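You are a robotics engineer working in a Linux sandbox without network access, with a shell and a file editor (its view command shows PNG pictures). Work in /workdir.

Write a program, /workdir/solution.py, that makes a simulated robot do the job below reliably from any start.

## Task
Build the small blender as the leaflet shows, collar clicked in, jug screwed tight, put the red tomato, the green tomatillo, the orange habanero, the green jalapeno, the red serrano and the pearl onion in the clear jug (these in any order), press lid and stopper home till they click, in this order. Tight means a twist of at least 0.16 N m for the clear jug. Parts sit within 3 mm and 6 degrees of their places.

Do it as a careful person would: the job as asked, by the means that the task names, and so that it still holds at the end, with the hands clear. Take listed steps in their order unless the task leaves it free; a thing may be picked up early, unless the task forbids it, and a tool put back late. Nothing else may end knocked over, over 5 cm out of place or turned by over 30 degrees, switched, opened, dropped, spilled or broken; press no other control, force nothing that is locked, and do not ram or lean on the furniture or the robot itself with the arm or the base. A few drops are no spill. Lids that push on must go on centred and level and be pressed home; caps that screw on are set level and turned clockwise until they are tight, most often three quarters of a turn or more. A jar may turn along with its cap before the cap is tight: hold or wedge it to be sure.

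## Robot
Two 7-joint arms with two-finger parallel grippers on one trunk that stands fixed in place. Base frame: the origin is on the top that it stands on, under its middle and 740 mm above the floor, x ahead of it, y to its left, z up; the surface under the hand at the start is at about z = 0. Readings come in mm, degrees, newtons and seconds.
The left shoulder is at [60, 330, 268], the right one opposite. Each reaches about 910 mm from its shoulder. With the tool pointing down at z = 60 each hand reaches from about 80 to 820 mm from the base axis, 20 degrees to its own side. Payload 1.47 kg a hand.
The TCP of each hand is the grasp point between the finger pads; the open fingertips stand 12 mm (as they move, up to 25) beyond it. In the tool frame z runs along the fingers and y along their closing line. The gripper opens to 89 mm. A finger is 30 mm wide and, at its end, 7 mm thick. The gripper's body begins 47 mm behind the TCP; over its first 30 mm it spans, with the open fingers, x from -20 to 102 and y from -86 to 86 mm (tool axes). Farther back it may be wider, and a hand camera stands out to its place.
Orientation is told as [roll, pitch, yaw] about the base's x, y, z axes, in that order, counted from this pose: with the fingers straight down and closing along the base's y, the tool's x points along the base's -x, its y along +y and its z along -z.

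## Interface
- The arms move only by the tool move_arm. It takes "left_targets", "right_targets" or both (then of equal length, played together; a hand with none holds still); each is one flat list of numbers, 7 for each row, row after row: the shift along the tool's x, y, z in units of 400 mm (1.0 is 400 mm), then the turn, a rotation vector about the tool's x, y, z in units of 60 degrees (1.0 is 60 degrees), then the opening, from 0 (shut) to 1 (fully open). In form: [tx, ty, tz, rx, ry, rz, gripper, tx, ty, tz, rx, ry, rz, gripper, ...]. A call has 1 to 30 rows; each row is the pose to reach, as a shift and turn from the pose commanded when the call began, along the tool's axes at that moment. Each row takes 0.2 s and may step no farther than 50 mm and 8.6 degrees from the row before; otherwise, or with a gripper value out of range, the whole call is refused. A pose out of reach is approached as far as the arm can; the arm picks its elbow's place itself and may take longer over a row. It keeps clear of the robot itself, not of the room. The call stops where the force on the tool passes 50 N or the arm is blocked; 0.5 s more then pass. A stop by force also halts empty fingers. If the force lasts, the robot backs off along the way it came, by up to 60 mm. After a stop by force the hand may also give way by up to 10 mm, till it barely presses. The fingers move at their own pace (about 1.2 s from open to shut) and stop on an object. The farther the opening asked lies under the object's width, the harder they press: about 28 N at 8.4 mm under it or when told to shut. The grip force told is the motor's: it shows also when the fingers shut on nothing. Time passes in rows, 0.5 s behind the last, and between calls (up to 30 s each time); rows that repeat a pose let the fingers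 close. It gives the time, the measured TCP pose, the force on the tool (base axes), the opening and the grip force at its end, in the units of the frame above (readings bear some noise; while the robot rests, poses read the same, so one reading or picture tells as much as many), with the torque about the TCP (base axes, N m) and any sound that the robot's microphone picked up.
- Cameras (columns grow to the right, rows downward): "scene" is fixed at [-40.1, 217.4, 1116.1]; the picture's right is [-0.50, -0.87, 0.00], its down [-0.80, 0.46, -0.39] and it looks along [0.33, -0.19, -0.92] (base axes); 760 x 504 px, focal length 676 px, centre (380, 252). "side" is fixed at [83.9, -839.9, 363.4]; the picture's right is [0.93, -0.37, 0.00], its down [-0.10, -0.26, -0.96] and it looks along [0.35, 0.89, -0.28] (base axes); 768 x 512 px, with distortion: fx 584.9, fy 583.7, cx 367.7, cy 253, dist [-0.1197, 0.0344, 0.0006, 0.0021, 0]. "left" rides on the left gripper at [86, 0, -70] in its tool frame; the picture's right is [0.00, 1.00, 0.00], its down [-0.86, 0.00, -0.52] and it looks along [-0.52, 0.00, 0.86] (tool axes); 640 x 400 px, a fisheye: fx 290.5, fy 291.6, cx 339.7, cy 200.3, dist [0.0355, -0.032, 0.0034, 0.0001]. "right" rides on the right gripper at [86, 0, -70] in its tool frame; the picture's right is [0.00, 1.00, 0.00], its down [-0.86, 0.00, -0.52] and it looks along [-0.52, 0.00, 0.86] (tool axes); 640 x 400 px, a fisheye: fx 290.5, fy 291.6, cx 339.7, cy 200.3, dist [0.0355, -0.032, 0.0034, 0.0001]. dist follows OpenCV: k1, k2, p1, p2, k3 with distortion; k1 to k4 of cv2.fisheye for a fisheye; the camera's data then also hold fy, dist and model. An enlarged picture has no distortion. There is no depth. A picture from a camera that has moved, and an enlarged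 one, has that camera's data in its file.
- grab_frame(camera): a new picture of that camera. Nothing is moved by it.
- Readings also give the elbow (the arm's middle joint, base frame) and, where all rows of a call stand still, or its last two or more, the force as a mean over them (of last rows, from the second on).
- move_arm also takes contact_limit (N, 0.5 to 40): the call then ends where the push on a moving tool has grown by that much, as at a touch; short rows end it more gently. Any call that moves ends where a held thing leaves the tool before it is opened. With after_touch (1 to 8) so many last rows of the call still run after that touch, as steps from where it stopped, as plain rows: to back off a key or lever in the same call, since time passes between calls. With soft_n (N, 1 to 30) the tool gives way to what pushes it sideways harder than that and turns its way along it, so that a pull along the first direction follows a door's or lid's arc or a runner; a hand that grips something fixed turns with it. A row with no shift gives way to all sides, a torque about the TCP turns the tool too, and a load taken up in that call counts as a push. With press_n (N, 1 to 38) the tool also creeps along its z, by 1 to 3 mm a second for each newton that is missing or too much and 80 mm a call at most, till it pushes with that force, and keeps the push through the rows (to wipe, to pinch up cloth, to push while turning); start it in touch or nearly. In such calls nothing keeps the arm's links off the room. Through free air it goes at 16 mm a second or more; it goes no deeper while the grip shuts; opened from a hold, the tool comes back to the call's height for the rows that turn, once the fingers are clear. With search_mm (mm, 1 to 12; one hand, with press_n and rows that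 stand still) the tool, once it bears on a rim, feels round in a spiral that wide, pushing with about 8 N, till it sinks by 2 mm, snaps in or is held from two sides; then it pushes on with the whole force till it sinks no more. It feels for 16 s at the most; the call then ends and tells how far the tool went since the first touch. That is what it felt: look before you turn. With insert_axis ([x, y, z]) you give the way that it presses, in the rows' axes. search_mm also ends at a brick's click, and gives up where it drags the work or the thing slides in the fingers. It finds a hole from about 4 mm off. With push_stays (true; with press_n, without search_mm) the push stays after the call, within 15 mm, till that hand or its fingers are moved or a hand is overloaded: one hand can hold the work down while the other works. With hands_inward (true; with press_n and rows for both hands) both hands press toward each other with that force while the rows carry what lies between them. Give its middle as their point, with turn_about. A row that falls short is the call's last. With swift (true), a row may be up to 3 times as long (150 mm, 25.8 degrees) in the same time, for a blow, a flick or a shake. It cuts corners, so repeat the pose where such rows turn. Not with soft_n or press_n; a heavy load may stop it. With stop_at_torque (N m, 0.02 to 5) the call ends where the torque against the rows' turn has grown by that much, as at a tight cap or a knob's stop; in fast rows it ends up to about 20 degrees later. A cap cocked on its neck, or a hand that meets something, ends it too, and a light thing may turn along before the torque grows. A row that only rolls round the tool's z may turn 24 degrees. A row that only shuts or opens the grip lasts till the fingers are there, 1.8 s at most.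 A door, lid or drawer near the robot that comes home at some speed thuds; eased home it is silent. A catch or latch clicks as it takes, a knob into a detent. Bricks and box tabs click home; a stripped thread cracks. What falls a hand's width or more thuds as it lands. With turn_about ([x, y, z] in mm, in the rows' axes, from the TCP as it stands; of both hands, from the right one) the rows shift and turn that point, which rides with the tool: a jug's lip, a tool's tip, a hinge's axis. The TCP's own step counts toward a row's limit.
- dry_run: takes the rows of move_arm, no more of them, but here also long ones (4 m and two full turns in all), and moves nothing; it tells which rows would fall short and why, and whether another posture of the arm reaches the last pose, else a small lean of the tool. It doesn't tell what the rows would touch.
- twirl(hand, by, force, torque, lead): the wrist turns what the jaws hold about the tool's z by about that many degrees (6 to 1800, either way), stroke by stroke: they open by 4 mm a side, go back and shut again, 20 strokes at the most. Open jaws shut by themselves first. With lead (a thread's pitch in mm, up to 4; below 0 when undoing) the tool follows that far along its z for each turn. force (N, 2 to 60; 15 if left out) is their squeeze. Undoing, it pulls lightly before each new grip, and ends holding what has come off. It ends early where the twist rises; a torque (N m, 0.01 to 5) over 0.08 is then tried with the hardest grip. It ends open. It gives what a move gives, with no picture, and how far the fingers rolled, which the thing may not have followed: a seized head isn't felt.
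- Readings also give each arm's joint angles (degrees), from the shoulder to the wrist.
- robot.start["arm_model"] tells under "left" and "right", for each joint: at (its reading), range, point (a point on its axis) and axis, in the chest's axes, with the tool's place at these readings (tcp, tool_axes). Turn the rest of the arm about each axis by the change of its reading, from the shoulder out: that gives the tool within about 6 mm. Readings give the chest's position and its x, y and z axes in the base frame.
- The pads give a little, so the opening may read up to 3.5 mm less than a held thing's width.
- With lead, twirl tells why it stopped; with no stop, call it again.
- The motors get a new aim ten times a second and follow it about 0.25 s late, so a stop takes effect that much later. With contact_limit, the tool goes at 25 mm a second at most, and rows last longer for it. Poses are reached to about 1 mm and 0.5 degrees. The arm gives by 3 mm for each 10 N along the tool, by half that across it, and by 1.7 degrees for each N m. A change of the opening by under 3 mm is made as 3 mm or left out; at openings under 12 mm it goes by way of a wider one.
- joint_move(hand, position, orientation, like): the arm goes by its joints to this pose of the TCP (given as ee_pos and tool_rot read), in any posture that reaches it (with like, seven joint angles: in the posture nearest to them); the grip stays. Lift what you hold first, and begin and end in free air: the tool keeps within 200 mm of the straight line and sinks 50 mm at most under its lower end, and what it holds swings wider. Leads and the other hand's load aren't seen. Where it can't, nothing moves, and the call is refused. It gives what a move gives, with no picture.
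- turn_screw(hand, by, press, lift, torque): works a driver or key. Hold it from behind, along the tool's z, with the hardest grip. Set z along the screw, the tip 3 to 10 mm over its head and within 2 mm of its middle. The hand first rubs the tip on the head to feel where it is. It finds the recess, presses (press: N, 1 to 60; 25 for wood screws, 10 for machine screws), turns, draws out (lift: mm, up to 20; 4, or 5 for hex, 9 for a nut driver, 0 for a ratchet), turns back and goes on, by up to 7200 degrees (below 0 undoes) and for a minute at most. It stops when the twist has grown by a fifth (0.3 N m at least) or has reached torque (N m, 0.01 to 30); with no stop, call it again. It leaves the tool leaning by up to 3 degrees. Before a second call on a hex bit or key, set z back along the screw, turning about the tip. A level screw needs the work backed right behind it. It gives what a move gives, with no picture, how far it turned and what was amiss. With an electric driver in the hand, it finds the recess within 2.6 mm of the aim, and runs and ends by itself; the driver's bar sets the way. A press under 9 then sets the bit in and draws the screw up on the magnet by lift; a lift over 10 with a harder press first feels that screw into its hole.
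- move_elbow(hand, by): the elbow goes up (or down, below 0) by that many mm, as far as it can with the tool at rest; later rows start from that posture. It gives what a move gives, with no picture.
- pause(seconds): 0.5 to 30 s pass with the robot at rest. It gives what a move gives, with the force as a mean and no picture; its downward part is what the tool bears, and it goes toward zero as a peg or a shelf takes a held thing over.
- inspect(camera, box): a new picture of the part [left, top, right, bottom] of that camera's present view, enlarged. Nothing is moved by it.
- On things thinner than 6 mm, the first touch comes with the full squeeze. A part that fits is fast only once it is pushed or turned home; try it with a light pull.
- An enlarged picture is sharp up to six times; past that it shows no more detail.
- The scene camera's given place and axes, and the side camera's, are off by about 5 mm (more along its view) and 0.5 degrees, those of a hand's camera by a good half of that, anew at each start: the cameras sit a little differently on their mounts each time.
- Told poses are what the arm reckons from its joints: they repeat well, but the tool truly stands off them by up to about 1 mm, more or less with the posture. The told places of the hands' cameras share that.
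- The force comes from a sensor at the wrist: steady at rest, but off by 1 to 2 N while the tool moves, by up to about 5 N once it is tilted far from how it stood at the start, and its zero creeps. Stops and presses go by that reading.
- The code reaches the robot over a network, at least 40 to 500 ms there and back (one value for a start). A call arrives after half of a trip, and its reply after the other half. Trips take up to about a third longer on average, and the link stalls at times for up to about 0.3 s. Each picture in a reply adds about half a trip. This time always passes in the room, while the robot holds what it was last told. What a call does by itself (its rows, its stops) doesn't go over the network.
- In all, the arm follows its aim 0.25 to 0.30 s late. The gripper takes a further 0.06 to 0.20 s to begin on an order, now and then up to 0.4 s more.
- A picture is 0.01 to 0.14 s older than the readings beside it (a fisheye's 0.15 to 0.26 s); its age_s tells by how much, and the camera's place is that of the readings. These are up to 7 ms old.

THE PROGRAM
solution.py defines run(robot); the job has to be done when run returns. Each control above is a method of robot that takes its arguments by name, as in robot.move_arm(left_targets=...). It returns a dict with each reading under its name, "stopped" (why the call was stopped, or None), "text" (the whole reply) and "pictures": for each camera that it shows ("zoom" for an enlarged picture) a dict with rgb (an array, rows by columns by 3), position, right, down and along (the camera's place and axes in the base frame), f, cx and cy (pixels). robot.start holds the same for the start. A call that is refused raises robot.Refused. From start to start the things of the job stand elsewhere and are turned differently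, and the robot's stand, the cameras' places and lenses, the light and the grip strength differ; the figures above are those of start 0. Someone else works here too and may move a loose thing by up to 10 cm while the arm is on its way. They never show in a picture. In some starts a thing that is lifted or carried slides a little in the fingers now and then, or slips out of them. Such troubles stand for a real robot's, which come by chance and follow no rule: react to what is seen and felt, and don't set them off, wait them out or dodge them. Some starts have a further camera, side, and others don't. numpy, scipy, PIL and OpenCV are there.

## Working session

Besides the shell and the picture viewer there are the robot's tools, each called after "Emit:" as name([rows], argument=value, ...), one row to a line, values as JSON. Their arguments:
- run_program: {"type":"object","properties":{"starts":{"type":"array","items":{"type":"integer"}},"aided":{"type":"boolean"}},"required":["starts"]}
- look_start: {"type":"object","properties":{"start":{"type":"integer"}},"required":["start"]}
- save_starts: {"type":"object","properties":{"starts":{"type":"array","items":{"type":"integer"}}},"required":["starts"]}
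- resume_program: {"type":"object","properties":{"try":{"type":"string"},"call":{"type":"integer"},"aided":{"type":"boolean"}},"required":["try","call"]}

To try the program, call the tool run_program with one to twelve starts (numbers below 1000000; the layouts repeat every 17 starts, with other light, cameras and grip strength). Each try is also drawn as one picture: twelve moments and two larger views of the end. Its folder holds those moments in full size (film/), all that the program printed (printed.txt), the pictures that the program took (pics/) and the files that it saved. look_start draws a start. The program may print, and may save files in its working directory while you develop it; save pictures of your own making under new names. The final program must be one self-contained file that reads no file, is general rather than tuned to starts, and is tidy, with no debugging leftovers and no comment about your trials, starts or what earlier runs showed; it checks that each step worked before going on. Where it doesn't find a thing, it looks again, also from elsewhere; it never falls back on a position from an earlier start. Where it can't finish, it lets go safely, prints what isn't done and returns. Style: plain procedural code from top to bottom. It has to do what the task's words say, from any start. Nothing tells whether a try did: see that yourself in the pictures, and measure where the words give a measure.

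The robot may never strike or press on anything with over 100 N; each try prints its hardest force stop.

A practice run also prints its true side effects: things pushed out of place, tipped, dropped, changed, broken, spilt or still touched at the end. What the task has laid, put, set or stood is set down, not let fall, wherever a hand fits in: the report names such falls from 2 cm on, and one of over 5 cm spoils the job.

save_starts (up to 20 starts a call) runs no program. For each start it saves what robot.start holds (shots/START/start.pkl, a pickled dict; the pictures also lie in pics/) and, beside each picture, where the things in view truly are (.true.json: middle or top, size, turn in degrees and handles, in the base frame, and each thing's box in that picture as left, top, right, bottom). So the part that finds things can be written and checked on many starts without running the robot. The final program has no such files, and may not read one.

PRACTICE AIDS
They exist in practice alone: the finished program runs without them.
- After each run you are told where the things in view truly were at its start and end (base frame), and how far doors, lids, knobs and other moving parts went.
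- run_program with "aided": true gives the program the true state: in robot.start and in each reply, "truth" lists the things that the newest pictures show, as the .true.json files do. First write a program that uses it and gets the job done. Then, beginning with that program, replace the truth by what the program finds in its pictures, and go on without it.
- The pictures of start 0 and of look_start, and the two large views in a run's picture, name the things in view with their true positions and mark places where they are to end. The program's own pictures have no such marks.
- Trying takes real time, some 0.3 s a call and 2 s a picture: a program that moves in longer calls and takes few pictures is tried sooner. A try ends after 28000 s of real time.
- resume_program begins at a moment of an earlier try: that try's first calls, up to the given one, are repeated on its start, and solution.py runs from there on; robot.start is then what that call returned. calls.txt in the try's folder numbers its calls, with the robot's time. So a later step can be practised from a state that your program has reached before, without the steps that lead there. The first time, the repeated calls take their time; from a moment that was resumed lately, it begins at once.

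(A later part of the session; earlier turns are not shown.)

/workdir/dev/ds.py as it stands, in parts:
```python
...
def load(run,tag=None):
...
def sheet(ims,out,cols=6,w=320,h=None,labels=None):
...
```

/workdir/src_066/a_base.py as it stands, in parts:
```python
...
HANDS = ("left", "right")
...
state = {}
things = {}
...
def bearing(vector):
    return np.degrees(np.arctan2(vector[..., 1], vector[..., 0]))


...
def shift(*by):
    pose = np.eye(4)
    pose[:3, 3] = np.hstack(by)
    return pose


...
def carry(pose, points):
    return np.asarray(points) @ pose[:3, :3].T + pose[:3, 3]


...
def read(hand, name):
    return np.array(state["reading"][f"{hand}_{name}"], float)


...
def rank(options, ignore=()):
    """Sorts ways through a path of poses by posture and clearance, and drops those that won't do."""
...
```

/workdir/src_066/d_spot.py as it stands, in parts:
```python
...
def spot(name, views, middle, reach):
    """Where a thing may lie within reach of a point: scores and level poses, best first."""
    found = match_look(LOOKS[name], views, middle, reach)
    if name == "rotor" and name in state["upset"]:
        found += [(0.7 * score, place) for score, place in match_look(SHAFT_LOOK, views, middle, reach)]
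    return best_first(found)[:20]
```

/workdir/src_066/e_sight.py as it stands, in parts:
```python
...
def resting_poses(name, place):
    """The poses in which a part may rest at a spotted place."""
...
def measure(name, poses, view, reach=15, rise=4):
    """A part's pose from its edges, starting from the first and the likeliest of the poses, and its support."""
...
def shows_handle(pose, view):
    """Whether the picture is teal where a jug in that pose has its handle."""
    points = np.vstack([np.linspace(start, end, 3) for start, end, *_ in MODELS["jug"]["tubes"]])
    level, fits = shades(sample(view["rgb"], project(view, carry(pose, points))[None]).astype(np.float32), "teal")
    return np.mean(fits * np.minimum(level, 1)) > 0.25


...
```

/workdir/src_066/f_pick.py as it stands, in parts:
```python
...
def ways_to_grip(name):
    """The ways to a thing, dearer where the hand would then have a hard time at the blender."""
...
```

Emit:
run_program(starts=[267,276,277,278,279,280,281,282,283,284,285,286])

```text
start 267: the program ran to its end; ended at 823 s after 521 calls; force stops 0; side effects: none; picture: runs/066_start267/film.png
truly, at the start (base frame, mm): teal motor unit middle [399.0, 74.0, 52.0], turned -54.0 degrees; steel rotor middle [248.0, 439.0, 27.0], turned 28.0 degrees; red gasket middle [274.0, 331.0, 18.0], turned -87.0 degrees; black jug collar middle [236.0, 241.0, 18.0], turned 31.0 degrees; clear jug middle [510.0, 398.0, 41.0], turned 15.0 degrees; red tomato middle [445.0, -402.0, 26.0], turned -36.0 degrees; mini jug top [479.0, 435.0, 50.0], turned 15.0 degrees; green tomatillo middle [427.0, -332.0, 23.0], turned -36.0 degrees; orange habanero middle [377.0, -419.0, 23.0], turned -36.0 degrees; green jalapeno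 middle [299.0, -440.0, 16.0], turned 22.0 degrees; red serrano middle [281.0, -371.0, 14.0], turned 3.0 degrees; pearl onion middle [359.0, -351.0, 24.0], turned -76.0 degrees; teal jug lid middle [366.0, -234.0, 22.0], turned 104.0 degrees; black lid stopper middle [244.0, -285.0, 20.0], turned 104.0 degrees; yellow prep board middle [355.0, 350.0, 10.0], turned -87.0 degrees; blender leaflet middle [624.0, 63.0, 133.0], turned -89.0 degrees
truly, at the end (base frame, mm): teal motor unit middle [326.0, 96.0, 52.0], turned -54.0 degrees; steel rotor middle [329.0, 100.0, 105.0], turned -70.0 degrees; red gasket middle [330.0, 99.0, 102.0], turned -135.0 degrees; black jug collar middle [329.0, 99.0, 102.0], turned 124.0 degrees; clear jug middle [625.0, 397.0, 37.0], turned -158.0 degrees; red tomato middle [445.0, -402.0, 26.0], turned -36.0 degrees; mini jug top [629.0, 445.0, 43.0], turned -158.0 degrees; green tomatillo middle [427.0, -332.0, 23.0], turned -36.0 degrees; orange habanero middle [377.0, -419.0, 23.0], turned -36.0 degrees; green jalapeno middle [299.0, -440.0, 16.0], turned 22.0 degrees; red serrano middle [281.0, -371.0, 14.0], turned 3.0 degrees; pearl onion middle [359.0, -351.0, 24.0], turned -76.0 degrees; teal jug lid middle [366.0, -234.0, 22.0], turned 104.0 degrees; black lid stopper middle [244.0, -285.0, 20.0], turned 104.0 degrees; striped tortilla cloth middle [330.0, 608.0, 18.0], its own corners [[436.0, 572.0, 4.0], [385.0, 652.0, 7.0], [282.0, 581.0, 8.0], [368.0, 604.0, 22.0]], 19% lying open; yellow prep board middle [354.0, 350.0, 10.0], turned -87.0 degrees
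truly, parts that move: window handle turns from 0 (shut) to 90 (open) degrees: 0 at the start, 0 to 0 on the way, 0 at the end; window sash turns from 0 (shut) to 80 (open) degrees: 0 at the start, 0 to 0 on the way, 0 at the end
The jug slipped out of the hand.
Stopped because the jug wasn't found. Not done: screwing the jug on, putting the tomato in, putting the tomatillo in, putting the onion in, putting the habanero in, putting the jalapeno in, putting the serrano in, pressing the lid home, pressing the stopper home.

start 276: the program ran to its end; ended at 1119 s after 788 calls; force stops 0; side effects: none; picture: runs/066_start276/film.png
truly, at the start (base frame, mm): teal motor unit middle [324.0, 84.0, 52.0], turned -179.0 degrees; steel rotor middle [437.0, 295.0, 27.0], turned -40.0 degrees; red gasket middle [288.0, 330.0, 18.0], turned -90.0 degrees; black jug collar middle [318.0, 247.0, 18.0], turned -109.0 degrees; clear jug middle [431.0, 444.0, 44.0], turned 2.0 degrees; red tomato middle [476.0, -370.0, 26.0], turned -17.0 degrees; mini jug top [408.0, 487.0, 50.0], turned 2.0 degrees; green tomatillo middle [437.0, -309.0, 23.0], turned -17.0 degrees; orange habanero middle [418.0, -408.0, 23.0], turned -17.0 degrees; green jalapeno middle [351.0, -452.0, 16.0], turned 41.0 degrees; red serrano middle [311.0, -393.0, 14.0], turned 22.0 degrees; pearl onion middle [379.0, -349.0, 24.0], turned -57.0 degrees; teal jug lid middle [347.0, -236.0, 22.0], turned 123.0 degrees; black lid stopper middle [248.0, -324.0, 20.0], turned 123.0 degrees; grey prep board middle [337.0, -332.0, 4.0], turned 123.0 degrees; blender leaflet middle [628.0, 102.0, 133.0], turned -91.0 degrees
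truly, at the end (base frame, mm): teal motor unit middle [330.0, 93.0, 52.0], turned 159.0 degrees; steel rotor middle [329.0, 90.0, 105.0], turned -77.0 degrees; red gasket middle [330.0, 88.0, 102.0], turned -164.0 degrees; black jug collar middle [329.0, 89.0, 102.0], turned 157.0 degrees; clear jug middle [349.0, 98.0, 179.0], turned 24.0 degrees; red tomato middle [332.0, 103.0, 140.0], turned 60.0 degrees; mini jug top [329.0, 89.0, 136.0], turned 24.0 degrees; green tomatillo middle [325.0, 69.0, 146.0], turned 4.0 degrees; orange habanero middle [306.0, 101.0, 163.0], turned 41.0 degrees; green jalapeno middle [332.0, 95.0, 168.0], turned 47.0 degrees; red serrano middle [333.0, 71.0, 174.0], turned 91.0 degrees; pearl onion middle [353.0, 80.0, 163.0], turned 76.0 degrees; teal jug lid middle [329.0, 89.0, 260.0], turned 172.0 degrees; black lid stopper middle [329.0, 89.0, 276.0], turned 79.0 degrees; striped tortilla cloth middle [330.0, 608.0, 18.0], its own corners [[436.0, 572.0, 4.0], [384.0, 652.0, 7.0], [282.0, 581.0, 8.0], [367.0, 604.0, 22.0]], 19% lying open; yellow prep board middle [370.0, 345.0, 10.0], turned -90.0 degrees
truly, parts that move: window handle turns from 0 (shut) to 90 (open) degrees: 0 at the start, 0 to 0 on the way, 0 at the end
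The blender is built, filled and closed.

start 277: the program ran to its end; ended at 1244 s after 890 calls; force stops 0; side effects: none; picture: runs/066_start277/film.png
truly, at the start (base frame, mm): teal motor unit middle [304.0, -250.0, 52.0], turned -42.0 degrees; steel rotor middle [273.0, 5.0, 27.0], turned -134.0 degrees; red gasket middle [238.0, 80.0, 18.0], turned -90.0 degrees; black jug collar middle [405.0, 126.0, 18.0], turned -93.0 degrees; clear jug middle [330.0, 232.0, 45.0], turned -174.0 degrees; red tomato middle [369.0, -463.0, 26.0], turned 123.0 degrees; mini jug top [353.0, 191.0, 56.0], turned -174.0 degrees; green tomatillo middle [361.0, -535.0, 23.0], turned 123.0 degrees; orange habanero middle [439.0, -471.0, 23.0], turned 123.0 degrees; green jalapeno middle [519.0, -479.0, 16.0], turned -178.0 degrees; red serrano middle [512.0, -550.0, 14.0], turned 162.0 degrees; pearl onion middle [431.0, -541.0, 24.0], turned 83.0 degrees; teal jug lid middle [385.0, -649.0, 22.0], turned -97.0 degrees; black lid stopper middle [516.0, -644.0, 20.0], turned -97.0 degrees; blender leaflet middle [574.0, -159.0, 133.0], turned -90.0 degrees; yellow prep board middle [320.0, 95.0, 10.0], turned -90.0 degrees
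truly, at the end (base frame, mm): teal motor unit middle [298.0, -251.0, 52.0], turned -49.0 degrees; steel rotor middle [302.0, -249.0, 105.0], turned 57.0 degrees; red gasket middle [302.0, -248.0, 101.0], turned -63.0 degrees; black jug collar middle [301.0, -249.0, 102.0], turned 131.0 degrees; clear jug middle [322.0, -241.0, 179.0], turned 21.0 degrees; red tomato middle [310.0, -259.0, 139.0], turned -176.0 degrees; mini jug top [301.0, -249.0, 136.0], turned 21.0 degrees; green tomatillo middle [289.0, -231.0, 145.0], turned -150.0 degrees; orange habanero middle [277.0, -260.0, 146.0], turned 26.0 degrees; green jalapeno middle [299.0, -278.0, 161.0], turned -179.0 degrees; red serrano middle [306.0, -260.0, 165.0], turned 176.0 degrees; pearl onion middle [320.0, -231.0, 162.0], turned 130.0 degrees; teal jug lid middle [301.0, -249.0, 260.0], turned -38.0 degrees; black lid stopper middle [301.0, -249.0, 276.0], turned -112.0 degrees; striped tortilla cloth middle [280.0, 358.0, 18.0], its own corners [[386.0, 322.0, 4.0], [335.0, 402.0, 7.0], [232.0, 331.0, 8.0], [318.0, 354.0, 22.0]], 19% lying open; grey prep board middle [454.0, -582.0, 4.0], turned -97.0 degrees
truly, parts that move: window handle turns from 0 (shut) to 90 (open) degrees: 0 at the start, 0 to 0 on the way, 0 at the end; window sash turns from 0 (shut) to 80 (open) degrees: 0 at the start, 0 to 0 on the way, 0 at the end
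The collar slipped out of the hand.
The rotor slipped out of the hand.
The blender is built, filled and closed.

start 278: the program ran to its end; ended at 1102 s after 752 calls; force stops 0; side effects: none; picture: runs/066_start278/film.png
truly, at the start (base frame, mm): teal motor unit middle [390.0, -196.0, 52.0], turned -80.0 degrees; steel rotor middle [326.0, 60.0, 27.0], turned -49.0 degrees; red gasket middle [288.0, 145.0, 18.0], turned -93.0 degrees; black jug collar middle [460.0, 57.0, 18.0], turned -27.0 degrees; clear jug middle [389.0, 248.0, 44.0], turned 145.0 degrees; red tomato middle [517.0, -432.0, 26.0], turned 36.0 degrees; mini jug top [382.0, 200.0, 50.0], turned 145.0 degrees; green tomatillo middle [445.0, -428.0, 23.0], turned 36.0 degrees; orange habanero middle [513.0, -502.0, 23.0], turned 36.0 degrees; green jalapeno middle [509.0, -582.0, 16.0], turned 94.0 degrees; red serrano middle [437.0, -579.0, 14.0], turned 75.0 degrees; pearl onion middle [442.0, -498.0, 24.0], turned -4.0 degrees; teal jug lid middle [333.0, -456.0, 22.0], turned 176.0 degrees; black lid stopper middle [344.0, -587.0, 20.0], turned 176.0 degrees; grey prep board middle [404.0, -521.0, 4.0], turned 176.0 degrees; blender leaflet middle [629.0, -123.0, 133.0], turned -89.0 degrees
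truly, at the end (base frame, mm): teal motor unit middle [387.0, -198.0, 52.0], turned -84.0 degrees; steel rotor middle [391.0, -196.0, 105.0], turned 167.0 degrees; red gasket middle [389.0, -198.0, 102.0], turned 166.0 degrees; black jug collar middle [391.0, -197.0, 102.0], turned -83.0 degrees; clear jug middle [373.0, -183.0, 179.0], turned 141.0 degrees; red tomato middle [402.0, -189.0, 140.0], turned 87.0 degrees; mini jug top [391.0, -197.0, 136.0], turned 141.0 degrees; green tomatillo middle [373.0, -209.0, 146.0], turned 125.0 degrees; orange habanero middle [417.0, -195.0, 170.0], turned 125.0 degrees; green jalapeno middle [398.0, -223.0, 149.0], turned -158.0 degrees; red serrano middle [386.0, -202.0, 165.0], turned 153.0 degrees; pearl onion middle [375.0, -175.0, 161.0], turned 76.0 degrees; teal jug lid middle [391.0, -197.0, 260.0], turned -129.0 degrees; black lid stopper middle [391.0, -197.0, 276.0], turned -127.0 degrees; striped tortilla cloth middle [330.0, 408.0, 18.0], its own corners [[436.0, 372.0, 4.0], [384.0, 452.0, 7.0], [282.0, 381.0, 8.0], [367.0, 404.0, 22.0]], 19% lying open; grey prep board middle [404.0, -521.0, 4.0], turned 176.0 degrees
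truly, parts that move: window sash turns from 0 (shut) to 80 (open) degrees: 0 at the start, 0 to 0 on the way, 0 at the end
The blender is built, filled and closed.

start 279: the program ran to its end; ended at 1126 s after 795 calls; force stops 0; side effects: none; picture: runs/066_start279/film.png
truly, at the start (base frame, mm): teal motor unit middle [361.0, -157.0, 52.0], turned -131.0 degrees; steel rotor middle [430.0, 58.0, 27.0], turned 115.0 degrees; red gasket middle [288.0, 130.0, 18.0], turned -90.0 degrees; black jug collar middle [211.0, 105.0, 14.0], turned 91.0 degrees; clear jug middle [395.0, 293.0, 43.0], turned 77.0 degrees; red tomato middle [312.0, -646.0, 26.0], turned -127.0 degrees; mini jug top [348.0, 282.0, 50.0], turned 77.0 degrees; green tomatillo middle [383.0, -630.0, 23.0], turned -127.0 degrees; orange habanero middle [297.0, -578.0, 23.0], turned -128.0 degrees; green jalapeno middle [278.0, -500.0, 16.0], turned -69.0 degrees; red serrano middle [348.0, -483.0, 14.0], turned -88.0 degrees; pearl onion middle [366.0, -562.0, 24.0], turned -167.0 degrees; teal jug lid middle [482.0, -571.0, 22.0], turned 13.0 degrees; black lid stopper middle [435.0, -448.0, 20.0], turned 13.0 degrees; blender leaflet middle [625.0, -120.0, 133.0], turned -90.0 degrees; yellow prep board middle [370.0, 145.0, 10.0], turned -90.0 degrees
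truly, at the end (base frame, mm): teal motor unit middle [363.0, -157.0, 52.0], turned -134.0 degrees; steel rotor middle [366.0, -159.0, 105.0], turned 86.0 degrees; red gasket middle [365.0, -161.0, 102.0], turned 178.0 degrees; black jug collar middle [365.0, -160.0, 102.0], turned 47.0 degrees; clear jug middle [384.0, -148.0, 179.0], turned 32.0 degrees; red tomato middle [362.0, -147.0, 139.0], turned -75.0 degrees; mini jug top [365.0, -160.0, 136.0], turned 32.0 degrees; green tomatillo middle [372.0, -180.0, 145.0], turned 17.0 degrees; orange habanero middle [390.0, -158.0, 155.0], turned -118.0 degrees; green jalapeno middle [356.0, -132.0, 162.0], turned 23.0 degrees; red serrano middle [368.0, -161.0, 165.0], turned 72.0 degrees; pearl onion middle [341.0, -170.0, 159.0], turned -134.0 degrees; teal jug lid middle [365.0, -160.0, 260.0], turned 77.0 degrees; black lid stopper middle [365.0, -160.0, 276.0], turned 63.0 degrees; striped tortilla cloth middle [330.0, 408.0, 18.0], its own corners [[436.0, 372.0, 4.0], [385.0, 452.0, 7.0], [282.0, 381.0, 8.0], [368.0, 404.0, 22.0]], 19% lying open; grey prep board middle [396.0, -528.0, 4.0], turned 13.0 degrees
truly, parts that move: window handle turns from 0 (shut) to 90 (open) degrees: 0 at the start, 0 to 0 on the way, 0 at the end; take-away box left front ear turns from 90 (shut) to 0 (open) degrees: -0 at the start, -0 to -0 on the way, -0 at the end; take-away box right front ear turns from 90 (shut) to 0 (open) degrees: -0 at the start, -0 to -0 on the way, -0 at the end
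The collar slipped out of the hand.
The blender is built, filled and closed.

start 280: the program ran to its end; ended at 1120 s after 834 calls; force stops 0; side effects: none; picture: runs/066_start280/film.png
truly, at the start (base frame, mm): teal motor unit middle [328.0, -173.0, 52.0], turned -68.0 degrees; steel rotor middle [203.0, 158.0, 27.0], turned 20.0 degrees; red gasket middle [230.0, 78.0, 18.0], turned -89.0 degrees; black jug collar middle [232.0, 1.0, 18.0], turned -89.0 degrees; clear jug middle [430.0, 152.0, 44.0], turned 176.0 degrees; red tomato middle [268.0, -441.0, 26.0], turned 106.0 degrees; mini jug top [448.0, 107.0, 50.0], turned 176.0 degrees; green tomatillo middle [239.0, -507.0, 23.0], turned 106.0 degrees; orange habanero middle [332.0, -469.0, 23.0], turned 106.0 degrees; green jalapeno middle [406.0, -500.0, 16.0], turned 164.0 degrees; red serrano middle [379.0, -566.0, 14.0], turned 145.0 degrees; pearl onion middle [304.0, -534.0, 24.0], turned 66.0 degrees; teal jug lid middle [228.0, -622.0, 22.0], turned -114.0 degrees; black lid stopper middle [355.0, -657.0, 20.0], turned -114.0 degrees; blender leaflet middle [560.0, -163.0, 133.0], turned -89.0 degrees; yellow prep board middle [312.0, 94.0, 10.0], turned -89.0 degrees
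truly, at the end (base frame, mm): teal motor unit middle [328.0, -171.0, 52.0], turned -70.0 degrees; steel rotor middle [332.0, -169.0, 105.0], turned -22.0 degrees; red gasket middle [332.0, -172.0, 102.0], turned 167.0 degrees; black jug collar middle [332.0, -170.0, 102.0], turned -72.0 degrees; clear jug middle [353.0, -163.0, 179.0], turned 19.0 degrees; red tomato middle [340.0, -180.0, 140.0], turned -147.0 degrees; mini jug top [332.0, -170.0, 136.0], turned 19.0 degrees; green tomatillo middle [316.0, -156.0, 145.0], turned -135.0 degrees; orange habanero middle [312.0, -183.0, 155.0], turned 72.0 degrees; green jalapeno middle [335.0, -175.0, 168.0], turned 156.0 degrees; red serrano middle [321.0, -156.0, 172.0], turned 151.0 degrees; pearl onion middle [346.0, -149.0, 160.0], turned 137.0 degrees; teal jug lid middle [332.0, -170.0, 260.0], turned -77.0 degrees; black lid stopper middle [332.0, -170.0, 276.0], turned -47.0 degrees; grey prep board middle [313.0, -578.0, 4.0], turned -114.0 degrees; striped tortilla cloth middle [280.0, 358.0, 18.0], its own corners [[386.0, 322.0, 4.0], [335.0, 402.0, 7.0], [232.0, 331.0, 8.0], [318.0, 354.0, 22.0]], 19% lying open
The blender is built, filled and closed.

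start 281: the program ran to its end; ended at 1116 s after 753 calls; force stops 0; side effects: none; picture: runs/066_start281/film.png
truly, at the start (base frame, mm): teal motor unit middle [302.0, -227.0, 52.0], turned -120.0 degrees; steel rotor middle [401.0, 39.0, 27.0], turned -14.0 degrees; red gasket middle [273.0, 50.0, 18.0], turned -88.0 degrees; black jug collar middle [275.0, -27.0, 18.0], turned -88.0 degrees; clear jug middle [352.0, 157.0, 44.0], turned -1.0 degrees; red tomato middle [426.0, -612.0, 26.0], turned 0.0 degrees; mini jug top [331.0, 201.0, 50.0], turned -1.0 degrees; green tomatillo middle [371.0, -565.0, 23.0], turned 0.0 degrees; orange habanero middle [382.0, -665.0, 23.0], turned 0.0 degrees; green jalapeno middle [331.0, -727.0, 16.0], turned 58.0 degrees; red serrano middle [275.0, -683.0, 14.0], turned 39.0 degrees; pearl onion middle [327.0, -620.0, 24.0], turned -40.0 degrees; teal jug lid middle [263.0, -522.0, 22.0], turned 140.0 degrees; black lid stopper middle [195.0, -635.0, 20.0], turned 140.0 degrees; yellow prep board middle [355.0, 67.0, 10.0], turned -88.0 degrees; blender leaflet middle [605.0, -240.0, 133.0], turned -91.0 degrees
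truly, at the end (base frame, mm): teal motor unit middle [301.0, -229.0, 52.0], turned -123.0 degrees; steel rotor middle [305.0, -231.0, 105.0], turned -76.0 degrees; red gasket middle [303.0, -232.0, 101.0], turned -102.0 degrees; black jug collar middle [304.0, -231.0, 102.0], turned -122.0 degrees; clear jug middle [298.0, -210.0, 179.0], turned 104.0 degrees; red tomato middle [315.0, -222.0, 141.0], turned 13.0 degrees; mini jug top [304.0, -231.0, 136.0], turned 104.0 degrees; green tomatillo middle [289.0, -247.0, 147.0], turned -65.0 degrees; orange habanero middle [282.0, -218.0, 155.0], turned 77.0 degrees; green jalapeno middle [307.0, -208.0, 166.0], turned -160.0 degrees; red serrano middle [306.0, -231.0, 166.0], turned 7.0 degrees; pearl onion middle [320.0, -253.0, 162.0], turned 66.0 degrees; teal jug lid middle [304.0, -231.0, 260.0], turned 129.0 degrees; black lid stopper middle [304.0, -231.0, 276.0], turned -143.0 degrees; grey prep board middle [282.0, -617.0, 4.0], turned 140.0 degrees; striped tortilla cloth middle [330.0, 308.0, 18.0], its own corners [[436.0, 272.0, 4.0], [384.0, 352.0, 7.0], [282.0, 281.0, 8.0], [367.0, 304.0, 22.0]], 19% lying open
truly, parts that move: window handle turns from 0 (shut) to 90 (open) degrees: 0 at the start, 0 to 0 on the way, 0 at the end
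The blender is built, filled and closed.

start 282: the program ran to its end; ended at 1123 s after 734 calls; force stops 0; side effects: none; picture: runs/066_start282/film.png
truly, at the start (base frame, mm): teal motor unit middle [400.0, -191.0, 52.0], turned 171.0 degrees; steel rotor middle [419.0, 71.0, 27.0], turned 109.0 degrees; red gasket middle [275.0, 120.0, 18.0], turned -88.0 degrees; black jug collar middle [278.0, 43.0, 18.0], turned -88.0 degrees; clear jug middle [436.0, 217.0, 44.0], turned -83.0 degrees; red tomato middle [304.0, -624.0, 26.0], turned -143.0 degrees; mini jug top [476.0, 245.0, 50.0], turned -83.0 degrees; green tomatillo middle [376.0, -627.0, 23.0], turned -143.0 degrees; orange habanero middle [307.0, -554.0, 23.0], turned -143.0 degrees; green jalapeno middle [309.0, -474.0, 16.0], turned -84.0 degrees; red serrano middle [381.0, -476.0, 14.0], turned -104.0 degrees; pearl onion middle [377.0, -557.0, 24.0], turned 177.0 degrees; teal jug lid middle [488.0, -596.0, 22.0], turned -3.0 degrees; black lid stopper middle [474.0, -465.0, 20.0], turned -3.0 degrees; blender leaflet middle [614.0, -123.0, 133.0], turned -89.0 degrees; yellow prep board middle [356.0, 138.0, 10.0], turned -88.0 degrees
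truly, at the end (base frame, mm): teal motor unit middle [397.0, -194.0, 52.0], turned 166.0 degrees; steel rotor middle [397.0, -196.0, 105.0], turned 93.0 degrees; red gasket middle [396.0, -198.0, 101.0], turned 176.0 degrees; black jug collar middle [396.0, -197.0, 102.0], turned 164.0 degrees; clear jug middle [391.0, -176.0, 179.0], turned 104.0 degrees; red tomato middle [397.0, -184.0, 139.0], turned -93.0 degrees; mini jug top [396.0, -197.0, 136.0], turned 104.0 degrees; green tomatillo middle [397.0, -219.0, 146.0], turned 36.0 degrees; orange habanero middle [422.0, -201.0, 154.0], turned -40.0 degrees; green jalapeno middle [405.0, -192.0, 166.0], turned 54.0 degrees; red serrano middle [384.0, -169.0, 156.0], turned 26.0 degrees; pearl onion middle [370.0, -201.0, 159.0], turned -104.0 degrees; teal jug lid middle [396.0, -197.0, 260.0], turned 32.0 degrees; black lid stopper middle [396.0, -197.0, 276.0], turned 31.0 degrees; striped tortilla cloth middle [330.0, 408.0, 18.0], its own corners [[436.0, 372.0, 4.0], [385.0, 452.0, 7.0], [282.0, 381.0, 8.0], [368.0, 404.0, 22.0]], 19% lying open; grey prep board middle [416.0, -533.0, 4.0], turned -3.0 degrees
truly, parts that move: window handle turns from 0 (shut) to 90 (open) degrees: 0 at the start, 0 to 0 on the way, 0 at the end; window sash turns from 0 (shut) to 80 (open) degrees: 0 at the start, 0 to 0 on the way, 0 at the end
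The blender is built, filled and closed.

start 283: the program ran to its end; ended at 1127 s after 804 calls; force stops 0; side effects: none; picture: runs/066_start283/film.png
truly, at the start (base frame, mm): teal motor unit middle [408.0, -264.0, 52.0], turned -68.0 degrees; steel rotor middle [334.0, 159.0, 27.0], turned -43.0 degrees; red gasket middle [282.0, 48.0, 18.0], turned -97.0 degrees; black jug collar middle [451.0, -57.0, 18.0], turned 40.0 degrees; clear jug middle [524.0, 161.0, 43.0], turned -20.0 degrees; red tomato middle [217.0, -726.0, 26.0], turned -112.0 degrees; mini jug top [519.0, 209.0, 50.0], turned -20.0 degrees; green tomatillo middle [280.0, -692.0, 23.0], turned -112.0 degrees; orange habanero middle [184.0, -665.0, 23.0], turned -112.0 degrees; green jalapeno middle [145.0, -595.0, 16.0], turned -54.0 degrees; red serrano middle [207.0, -560.0, 14.0], turned -73.0 degrees; pearl onion middle [246.0, -631.0, 24.0], turned -152.0 degrees; teal jug lid middle [361.0, -608.0, 22.0], turned 28.0 degrees; black lid stopper middle [282.0, -503.0, 20.0], turned 28.0 degrees; blender leaflet middle [630.0, -230.0, 133.0], turned -91.0 degrees; yellow prep board middle [365.0, 53.0, 10.0], turned -97.0 degrees
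truly, at the end (base frame, mm): teal motor unit middle [400.0, -275.0, 52.0], turned -71.0 degrees; steel rotor middle [403.0, -274.0, 105.0], turned -99.0 degrees; red gasket middle [404.0, -273.0, 102.0], turned -52.0 degrees; black jug collar middle [404.0, -274.0, 102.0], turned -72.0 degrees; clear jug middle [403.0, -252.0, 179.0], turned 94.0 degrees; red tomato middle [416.0, -270.0, 139.0], turned 6.0 degrees; mini jug top [404.0, -274.0, 136.0], turned 94.0 degrees; green tomatillo middle [382.0, -274.0, 146.0], turned -73.0 degrees; orange habanero middle [397.0, -249.0, 157.0], turned 17.0 degrees; green jalapeno middle [393.0, -281.0, 169.0], turned 26.0 degrees; red serrano middle [434.0, -280.0, 154.0], turned 75.0 degrees; pearl onion middle [400.0, -301.0, 154.0], turned -15.0 degrees; teal jug lid middle [404.0, -274.0, 260.0], turned 77.0 degrees; black lid stopper middle [404.0, -274.0, 276.0], turned 66.0 degrees; grey prep board middle [266.0, -591.0, 4.0], turned 28.0 degrees; striped tortilla cloth middle [330.0, 308.0, 18.0], its own corners [[436.0, 272.0, 4.0], [384.0, 352.0, 7.0], [282.0, 281.0, 8.0], [367.0, 304.0, 22.0]], 19% lying open
The blender is built, filled and closed.

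start 284: the program ran to its end; ended at 1116 s after 786 calls; force stops 0; side effects: none; picture: runs/066_start284/film.png
truly, at the start (base frame, mm): teal motor unit middle [399.0, 74.0, 52.0], turned -54.0 degrees; steel rotor middle [248.0, 439.0, 27.0], turned 28.0 degrees; red gasket middle [274.0, 331.0, 18.0], turned -87.0 degrees; black jug collar middle [236.0, 241.0, 18.0], turned 31.0 degrees; clear jug middle [510.0, 398.0, 41.0], turned 15.0 degrees; red tomato middle [445.0, -402.0, 26.0], turned -36.0 degrees; mini jug top [478.0, 435.0, 50.0], turned 15.0 degrees; green tomatillo middle [427.0, -332.0, 23.0], turned -36.0 degrees; orange habanero middle [377.0, -419.0, 23.0], turned -36.0 degrees; green jalapeno middle [300.0, -440.0, 16.0], turned 22.0 degrees; red serrano middle [281.0, -370.0, 14.0], turned 3.0 degrees; pearl onion middle [360.0, -351.0, 24.0], turned -76.0 degrees; teal jug lid middle [366.0, -234.0, 22.0], turned 104.0 degrees; black lid stopper middle [244.0, -284.0, 20.0], turned 104.0 degrees; grey prep board middle [325.0, -321.0, 4.0], turned 104.0 degrees; yellow prep board middle [355.0, 350.0, 10.0], turned -87.0 degrees
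truly, at the end (base frame, mm): teal motor unit middle [394.0, 75.0, 52.0], turned -59.0 degrees; steel rotor middle [397.0, 78.0, 105.0], turned -48.0 degrees; red gasket middle [398.0, 76.0, 102.0], turned -155.0 degrees; black jug collar middle [397.0, 77.0, 102.0], turned 118.0 degrees; clear jug middle [386.0, 96.0, 179.0], turned 120.0 degrees; red tomato middle [409.0, 73.0, 139.0], turned 43.0 degrees; mini jug top [397.0, 77.0, 136.0], turned 120.0 degrees; green tomatillo middle [395.0, 100.0, 158.0], turned 19.0 degrees; orange habanero middle [399.0, 52.0, 164.0], turned 5.0 degrees; green jalapeno middle [401.0, 77.0, 168.0], turned 4.0 degrees; red serrano middle [417.0, 99.0, 144.0], turned -140.0 degrees; pearl onion middle [375.0, 62.0, 149.0], turned 73.0 degrees; teal jug lid middle [397.0, 77.0, 260.0], turned 124.0 degrees; black lid stopper middle [397.0, 77.0, 276.0], turned 77.0 degrees; striped tortilla cloth middle [330.0, 608.0, 18.0], its own corners [[436.0, 572.0, 4.0], [384.0, 652.0, 7.0], [282.0, 581.0, 8.0], [367.0, 604.0, 22.0]], 19% lying open; yellow prep board middle [355.0, 350.0, 10.0], turned -87.0 degrees
truly, parts that move: window handle turns from 0 (shut) to 90 (open) degrees: 0 at the start, 0 to 0 on the way, 0 at the end
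The blender is built, filled and closed.

start 285: the program ran to its end; ended at 1232 s after 754 calls; force stops 0; side effects: none; picture: runs/066_start285/film.png
truly, at the start (base frame, mm): teal motor unit middle [325.0, 36.0, 52.0], turned 104.0 degrees; steel rotor middle [478.0, 192.0, 27.0], turned -121.0 degrees; red gasket middle [288.0, 280.0, 18.0], turned -90.0 degrees; black jug collar middle [309.0, 410.0, 18.0], turned -37.0 degrees; clear jug middle [477.0, 414.0, 44.0], turned 129.0 degrees; red tomato middle [172.0, -241.0, 26.0], turned 151.0 degrees; mini jug top [457.0, 370.0, 50.0], turned 129.0 degrees; green tomatillo middle [198.0, -308.0, 23.0], turned 151.0 degrees; orange habanero middle [237.0, -216.0, 23.0], turned 151.0 degrees; green jalapeno middle [311.0, -186.0, 16.0], turned -151.0 degrees; red serrano middle [338.0, -252.0, 14.0], turned -170.0 degrees; pearl onion middle [263.0, -281.0, 24.0], turned 111.0 degrees; teal jug lid middle [271.0, -398.0, 22.0], turned -69.0 degrees; black lid stopper middle [385.0, -333.0, 20.0], turned -69.0 degrees; grey prep board middle [300.0, -307.0, 4.0], turned -69.0 degrees; blender leaflet middle [625.0, 30.0, 133.0], turned -90.0 degrees
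truly, at the end (base frame, mm): teal motor unit middle [324.0, 37.0, 52.0], turned 101.0 degrees; steel rotor middle [320.0, 37.0, 105.0], turned -142.0 degrees; red gasket middle [321.0, 35.0, 102.0], turned -146.0 degrees; black jug collar middle [321.0, 36.0, 102.0], turned -80.0 degrees; clear jug middle [299.0, 32.0, 179.0], turned -170.0 degrees; red tomato middle [317.0, 24.0, 139.0], turned 176.0 degrees; mini jug top [321.0, 36.0, 136.0], turned -170.0 degrees; green tomatillo middle [322.0, 58.0, 146.0], turned -168.0 degrees; orange habanero middle [296.0, 42.0, 157.0], turned -23.0 degrees; green jalapeno middle [319.0, 38.0, 168.0], turned -126.0 degrees; red serrano middle [293.0, 18.0, 158.0], turned -58.0 degrees; pearl onion middle [346.0, 37.0, 159.0], turned 71.0 degrees; teal jug lid middle [321.0, 36.0, 260.0], turned 2.0 degrees; black lid stopper middle [321.0, 36.0, 276.0], turned -10.0 degrees; striped tortilla cloth middle [330.0, 558.0, 18.0], its own corners [[436.0, 522.0, 4.0], [385.0, 602.0, 7.0], [282.0, 531.0, 8.0], [368.0, 554.0, 22.0]], 19% lying open
truly, parts that move: window handle turns from 0 (shut) to 90 (open) degrees: 0 at the start, 0 to 0 on the way, 0 at the end
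The blender is built, filled and closed.

start 286: the program ran to its end; ended at 1149 s after 821 calls; force stops 0; side effects: none; picture: runs/066_start286/film.png
truly, at the start (base frame, mm): teal motor unit middle [413.0, 60.0, 52.0], turned -78.0 degrees; steel rotor middle [366.0, 248.0, 28.0], turned -94.0 degrees; red gasket middle [289.0, 325.0, 18.0], turned -94.0 degrees; black jug collar middle [208.0, 241.0, 14.0], turned -144.0 degrees; clear jug middle [476.0, 392.0, 44.0], turned -66.0 degrees; red tomato middle [355.0, -380.0, 26.0], turned -75.0 degrees; mini jug top [507.0, 429.0, 50.0], turned -66.0 degrees; green tomatillo middle [385.0, -315.0, 23.0], turned -75.0 degrees; orange habanero middle [292.0, -351.0, 23.0], turned -75.0 degrees; green jalapeno middle [218.0, -318.0, 16.0], turned -17.0 degrees; red serrano middle [247.0, -253.0, 14.0], turned -36.0 degrees; pearl onion middle [321.0, -287.0, 24.0], turned -115.0 degrees; teal jug lid middle [399.0, -200.0, 22.0], turned 65.0 degrees; black lid stopper middle [273.0, -163.0, 20.0], turned 65.0 degrees; yellow prep board middle [372.0, 334.0, 10.0], turned -94.0 degrees; blender leaflet middle [625.0, 80.0, 133.0], turned -90.0 degrees
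truly, at the end (base frame, mm): teal motor unit middle [412.0, 62.0, 52.0], turned -82.0 degrees; steel rotor middle [416.0, 63.0, 105.0], turned -117.0 degrees; red gasket middle [416.0, 62.0, 102.0], turned 150.0 degrees; black jug collar middle [415.0, 63.0, 102.0], turned -82.0 degrees; clear jug middle [413.0, 85.0, 179.0], turned 96.0 degrees; red tomato middle [413.0, 76.0, 139.0], turned 33.0 degrees; mini jug top [415.0, 63.0, 136.0], turned 96.0 degrees; green tomatillo middle [422.0, 41.0, 147.0], turned -19.0 degrees; orange habanero middle [440.0, 63.0, 157.0], turned -119.0 degrees; green jalapeno middle [418.0, 94.0, 161.0], turned 15.0 degrees; red serrano middle [415.0, 67.0, 165.0], turned -55.0 degrees; pearl onion middle [391.0, 53.0, 160.0], turned -95.0 degrees; teal jug lid middle [415.0, 63.0, 260.0], turned 93.0 degrees; black lid stopper middle [415.0, 63.0, 276.0], turned 32.0 degrees; striped tortilla cloth middle [330.0, 608.0, 18.0], its own corners [[436.0, 572.0, 4.0], [384.0, 652.0, 7.0], [282.0, 581.0, 8.0], [367.0, 604.0, 22.0]], 19% lying open; yellow prep board middle [372.0, 334.0, 10.0], turned -94.0 degrees
truly, parts that move: window sash turns from 0 (shut) to 80 (open) degrees: 0 at the start, 0 to 0 on the way, 0 at the end
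The blender is built, filled and closed.
```

View /workdir/runs/066_start267/film.png

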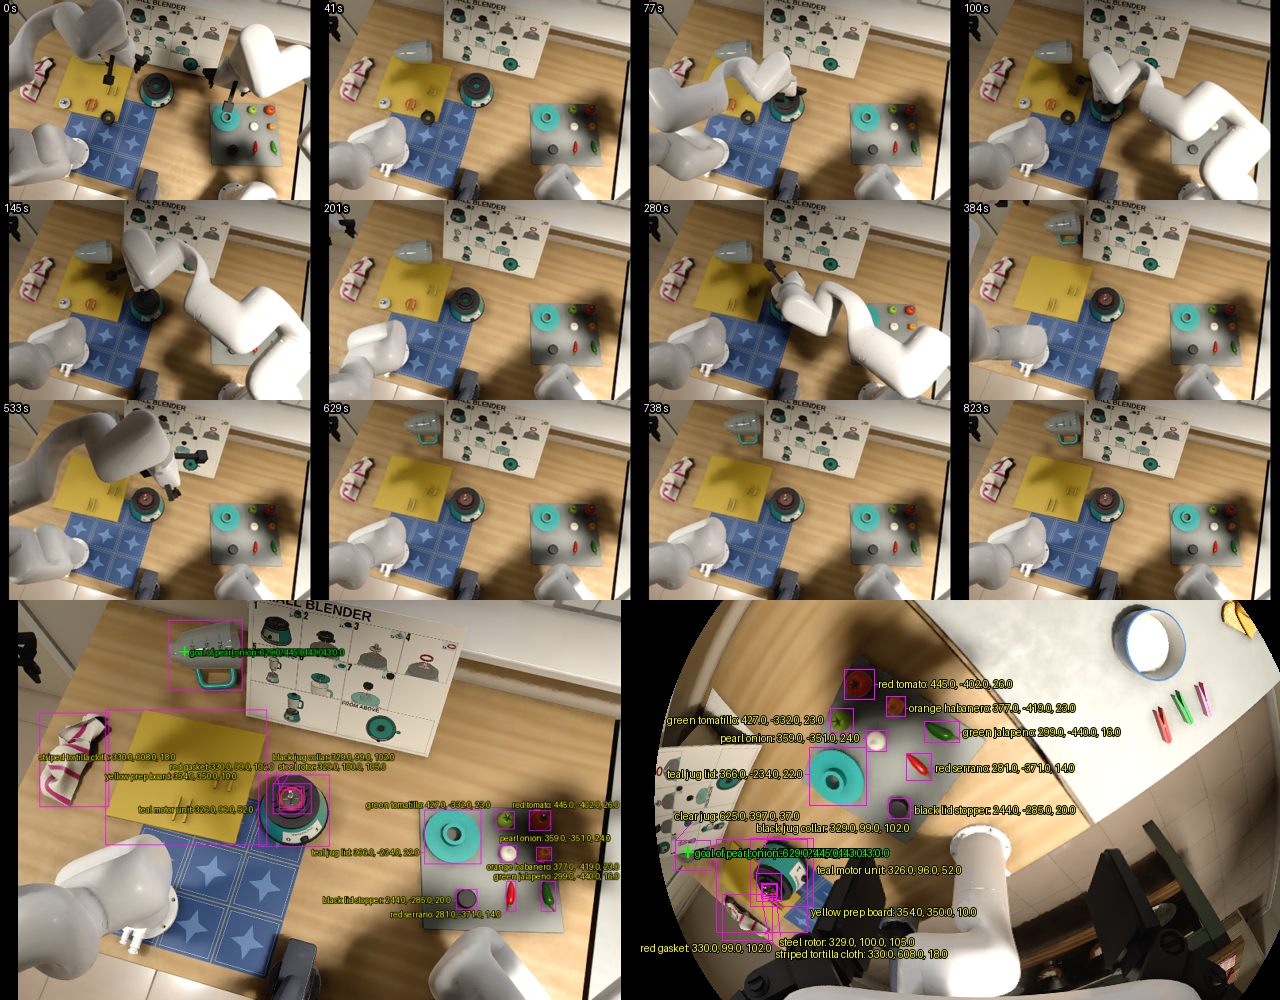

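View /workdir/runs/066_start277/film.png

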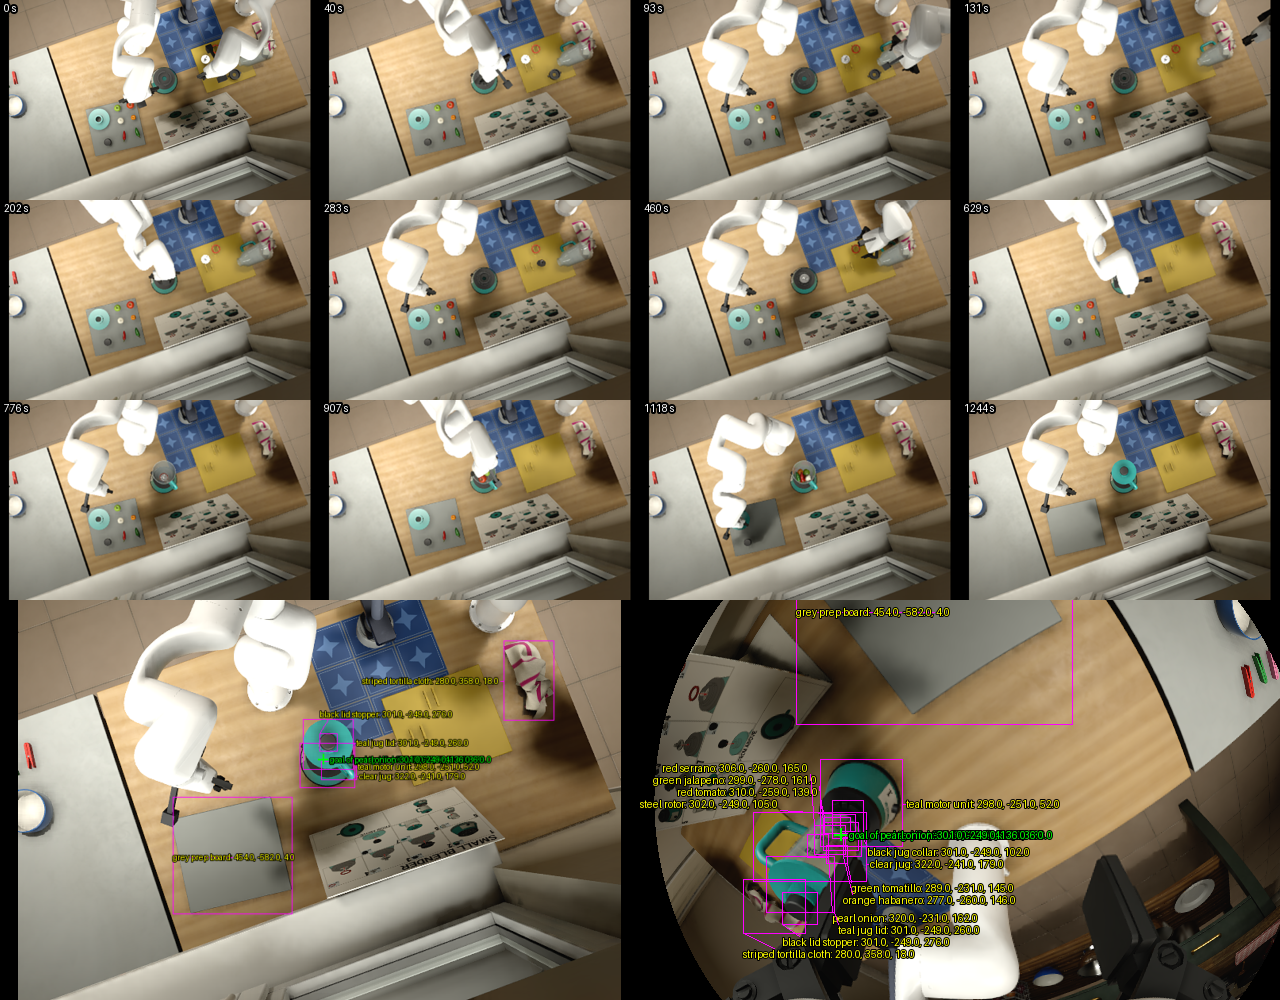

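```bash
cd /workdir; ls runs/066_start267/pics | grep png | wc -l; ls runs/066_start267/pics | grep png | tr '\n' ' ' | cut -c1-3000; sed -n 200,300p runs/066_start267/calls.txt | tr '\n' ';'
```

```text
106
000_left.png 000_right.png 000_scene.png 000_side.png 008_left.png 012_left.png 016_left.png 021_right.png 024_right.png 028_right.png 033_zoom.png 042_zoom.png 048_zoom.png 054_zoom.png 058_zoom.png 062_zoom.png 074_zoom.png 078_zoom.png 081_zoom.png 089_zoom.png 093_zoom.png 103_zoom.png 117_zoom.png 121_zoom.png 123_zoom.png 162_zoom.png 170_zoom.png 183_zoom.png 188_zoom.png 190_zoom.png 211_zoom.png 219_zoom.png 232_zoom.png 236_zoom.png 238_zoom.png 260_zoom.png 284_zoom.png 291_zoom.png 297_zoom.png 314_zoom.png 317_zoom.png 320_zoom.png 324_zoom.png 329_left.png 333_left.png 336_left.png 340_right.png 343_right.png 347_right.png 350_zoom.png 353_zoom.png 357_zoom.png 360_zoom.png 365_left.png 368_left.png 371_left.png 376_right.png 379_right.png 382_right.png 386_zoom.png 390_zoom.png 395_zoom.png 398_zoom.png 403_left.png 406_left.png 410_left.png 414_right.png 417_right.png 420_right.png 423_zoom.png 432_zoom.png 441_zoom.png 444_zoom.png 451_zoom.png 454_zoom.png 459_zoom.png 465_left.png 468_left.png 471_left.png 475_right.png 478_right.png 481_right.png 485_zoom.png 488_zoom.png 494_zoom.png 497_zoom.png 501_left.png 505_left.png 508_left.png 512_right.png 515_right.png 518_right.png 521_zoom.png 527_zoom.png 533_zoom.png 536_zoom.png 542_left.png 545_left.png 548_left.png 553_right.png 556_right.png 559_right.png 562_zoom.png 565_zoom.png 568_zoom.png 571_zoom.png 
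200 285.4 s move_arm;201 286.4 s move_arm;202 286.6 s inspect;203 287.8 s move_arm;204 287.9 s inspect;205 289.0 s move_arm;206 290.7 s move_arm;207 291.7 s move_arm;208 292.8 s move_arm;209 293.8 s move_arm;210 294.9 s move_arm;211 295.9 s move_arm;212 297.0 s move_arm;213 298.6 s move_arm;214 299.7 s move_arm;215 300.8 s move_arm;216 302.1 s move_arm;217 303.8 s move_arm;218 305.3 s move_arm;219 306.5 s move_arm;220 307.6 s move_arm;221 309.6 s move_arm;222 311.1 s joint_move;223 312.2 s move_arm;224 312.3 s inspect;225 314.0 s move_arm;226 315.3 s move_arm;227 317.0 s joint_move;228 317.1 s dry_run;229 319.2 s move_arm;230 321.0 s move_arm;231 322.3 s move_arm;232 323.3 s move_arm;233 324.4 s move_arm;234 325.5 s move_arm;235 326.5 s move_arm;236 327.6 s move_arm;237 329.1 s move_arm;238 330.1 s move_arm;239 332.8 s move_arm;240 334.7 s move_arm;241 336.2 s move_arm;242 337.4 s move_arm;243 338.5 s move_arm;244 340.4 s move_arm;245 342.4 s joint_move;246 343.5 s move_arm;247 343.7 s inspect;248 345.2 s move_arm;249 346.5 s move_arm;250 349.4 s joint_move;251 351.0 s joint_move;252 352.0 s move_arm;253 352.2 s inspect;254 355.3 s move_arm;255 358.1 s joint_move;256 358.3 s dry_run;257 360.1 s move_arm;258 361.2 s move_arm;259 361.3 s inspect;260 363.1 s move_arm;261 365.1 s move_arm;262 366.2 s move_arm;263 369.3 s move_arm;264 370.9 s move_arm;265 372.4 s move_arm;266 374.2 s move_arm;267 375.6 s move_arm;268 376.8 s move_arm;269 378.3 s move_arm;270 380.0 s move_arm;271 381.6 s move_arm;272 384.4 s joint_move;273 385.5 s move_arm;274 385.6 s inspect;275 387.9 s joint_move;276 389.0 s move_arm;277 389.1 s inspect;278 391.1 s joint_move;279 392.1 s move_arm;280 392.3 s inspect;281 394.4 s joint_move;282 396.8 s joint_move;283 398.6 s move_arm;284 398.7 s inspect;285 399.8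 s move_arm;286 400.8 s move_arm;287 403.5 s joint_move;288 404.6 s move_arm;289 404.7 s grab_frame;290 406.4 s joint_move;291 407.5 s move_arm;292 407.6 s grab_frame;293 410.5 s joint_move;294 411.6 s move_arm;295 411.8 s grab_frame;296 414.2 s joint_move;297 416.7 s joint_move;298 418.5 s move_arm;299 418.6 s grab_frame;300 420.9 s joint_move;
```

```bash
cd /workdir && cat > dev/t97.py <<'E'
exec(open('dev/ds.py').read())
import json
D='runs/066_start267/pics/'
names='314_zoom 317_zoom 320_zoom 324_zoom 329_left 350_zoom 353_zoom 357_zoom 360_zoom 365_left'.split()
sheet([cv2.imread(D+n+'.png')[...,::-1] for n in names],'a.png',5,380,300,labels=names)
def pic(n,hand):
    j=json.load(open(D+n+'.json')); j['rgb']=np.ascontiguousarray(cv2.imread(D+n+'.png')[...,::-1])
    C=shift(j['position']); C[:3,:3]=np.transpose([j['right'],j['down'],j['along']]); cam=state['lens'][hand]['camera']
    return dict(j,hand=hand,camera=cam,tool=C@np.linalg.inv(cam),width=88.8,load=None)
V=[pic(n,n.split('_')[1]) for n in '329_left 333_left 336_left 340_right 343_right 347_right'.split()]
for mid,reach in ((360,290),(385,315)):
    print([(round(float(s),2),p[:2,3].round().tolist(),round(float(bearing(p[:3,0])))) for s,p in spot('jug',V,np.array([mid,-60]),np.array([reach,760]))[:6]])
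things['leaflet']=spot('leaflet',V,np.array([360,-60]),np.array([290,760]))[0][1]; things['motor']=shift(329,99,0); state['handicap']=dict.fromkeys(HANDS,0)
for n in names[:4]:
    v=pic(n,'left'); f=spot('jug',[v],np.array([620,400,0.]),110)[:2]
    for s,p in f:
        pose,sup=measure('jug',resting_poses('jug',p),v); print(n,'%.2f'%s,p[:2,3],'sup %.2f'%sup,carry(pose,75*Z),shows_handle(pose,v))
        if sup>0.38: things['jug']=pose
if 'jug' in things: print([(w['hand'],w['total']) for w in rank(ways_to_grip('jug'),['jug'])])
E
python3 dev/t97.py
```

```text
[(0.64, [632.0, 415.0], -70), (0.47, [323.0, 100.0], 40), (0.46, [72.0, -577.0], -170), (0.46, [253.0, -289.0], 100), (0.43, [248.0, -268.0], 10), (0.43, [269.0, -257.0], -160)]
[(0.63, [636.0, 409.0], -70), (0.56, [652.0, 372.0], 110), (0.48, [70.0, -572.0], -170), (0.46, [326.0, 100.0], 30), (0.46, [252.0, -289.0], 100), (0.44, [273.0, -257.0], -160)]
314_zoom 0.71 [641.33 405.33] sup 0.72 [640.01 408.55  52.64] True
314_zoom 0.27 [566.67 437.33] sup 0.21 [558.   429.19  57.08] False
317_zoom 0.42 [625.33 405.33] sup 0.38 [639.66 398.43  53.71] True
317_zoom 0.34 [609.33 432.  ] sup 0.24 [632.19 408.85  54.77] False
320_zoom 0.36 [614.67 405.33] sup 0.30 [632.37 385.63  51.59] False
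320_zoom 0.35 [614.67 432.  ] sup 0.70 [640.14 408.47  52.89] True
324_zoom 0.42 [641.33 410.67] sup 0.69 [645.69 405.01  54.01] True
[]
```

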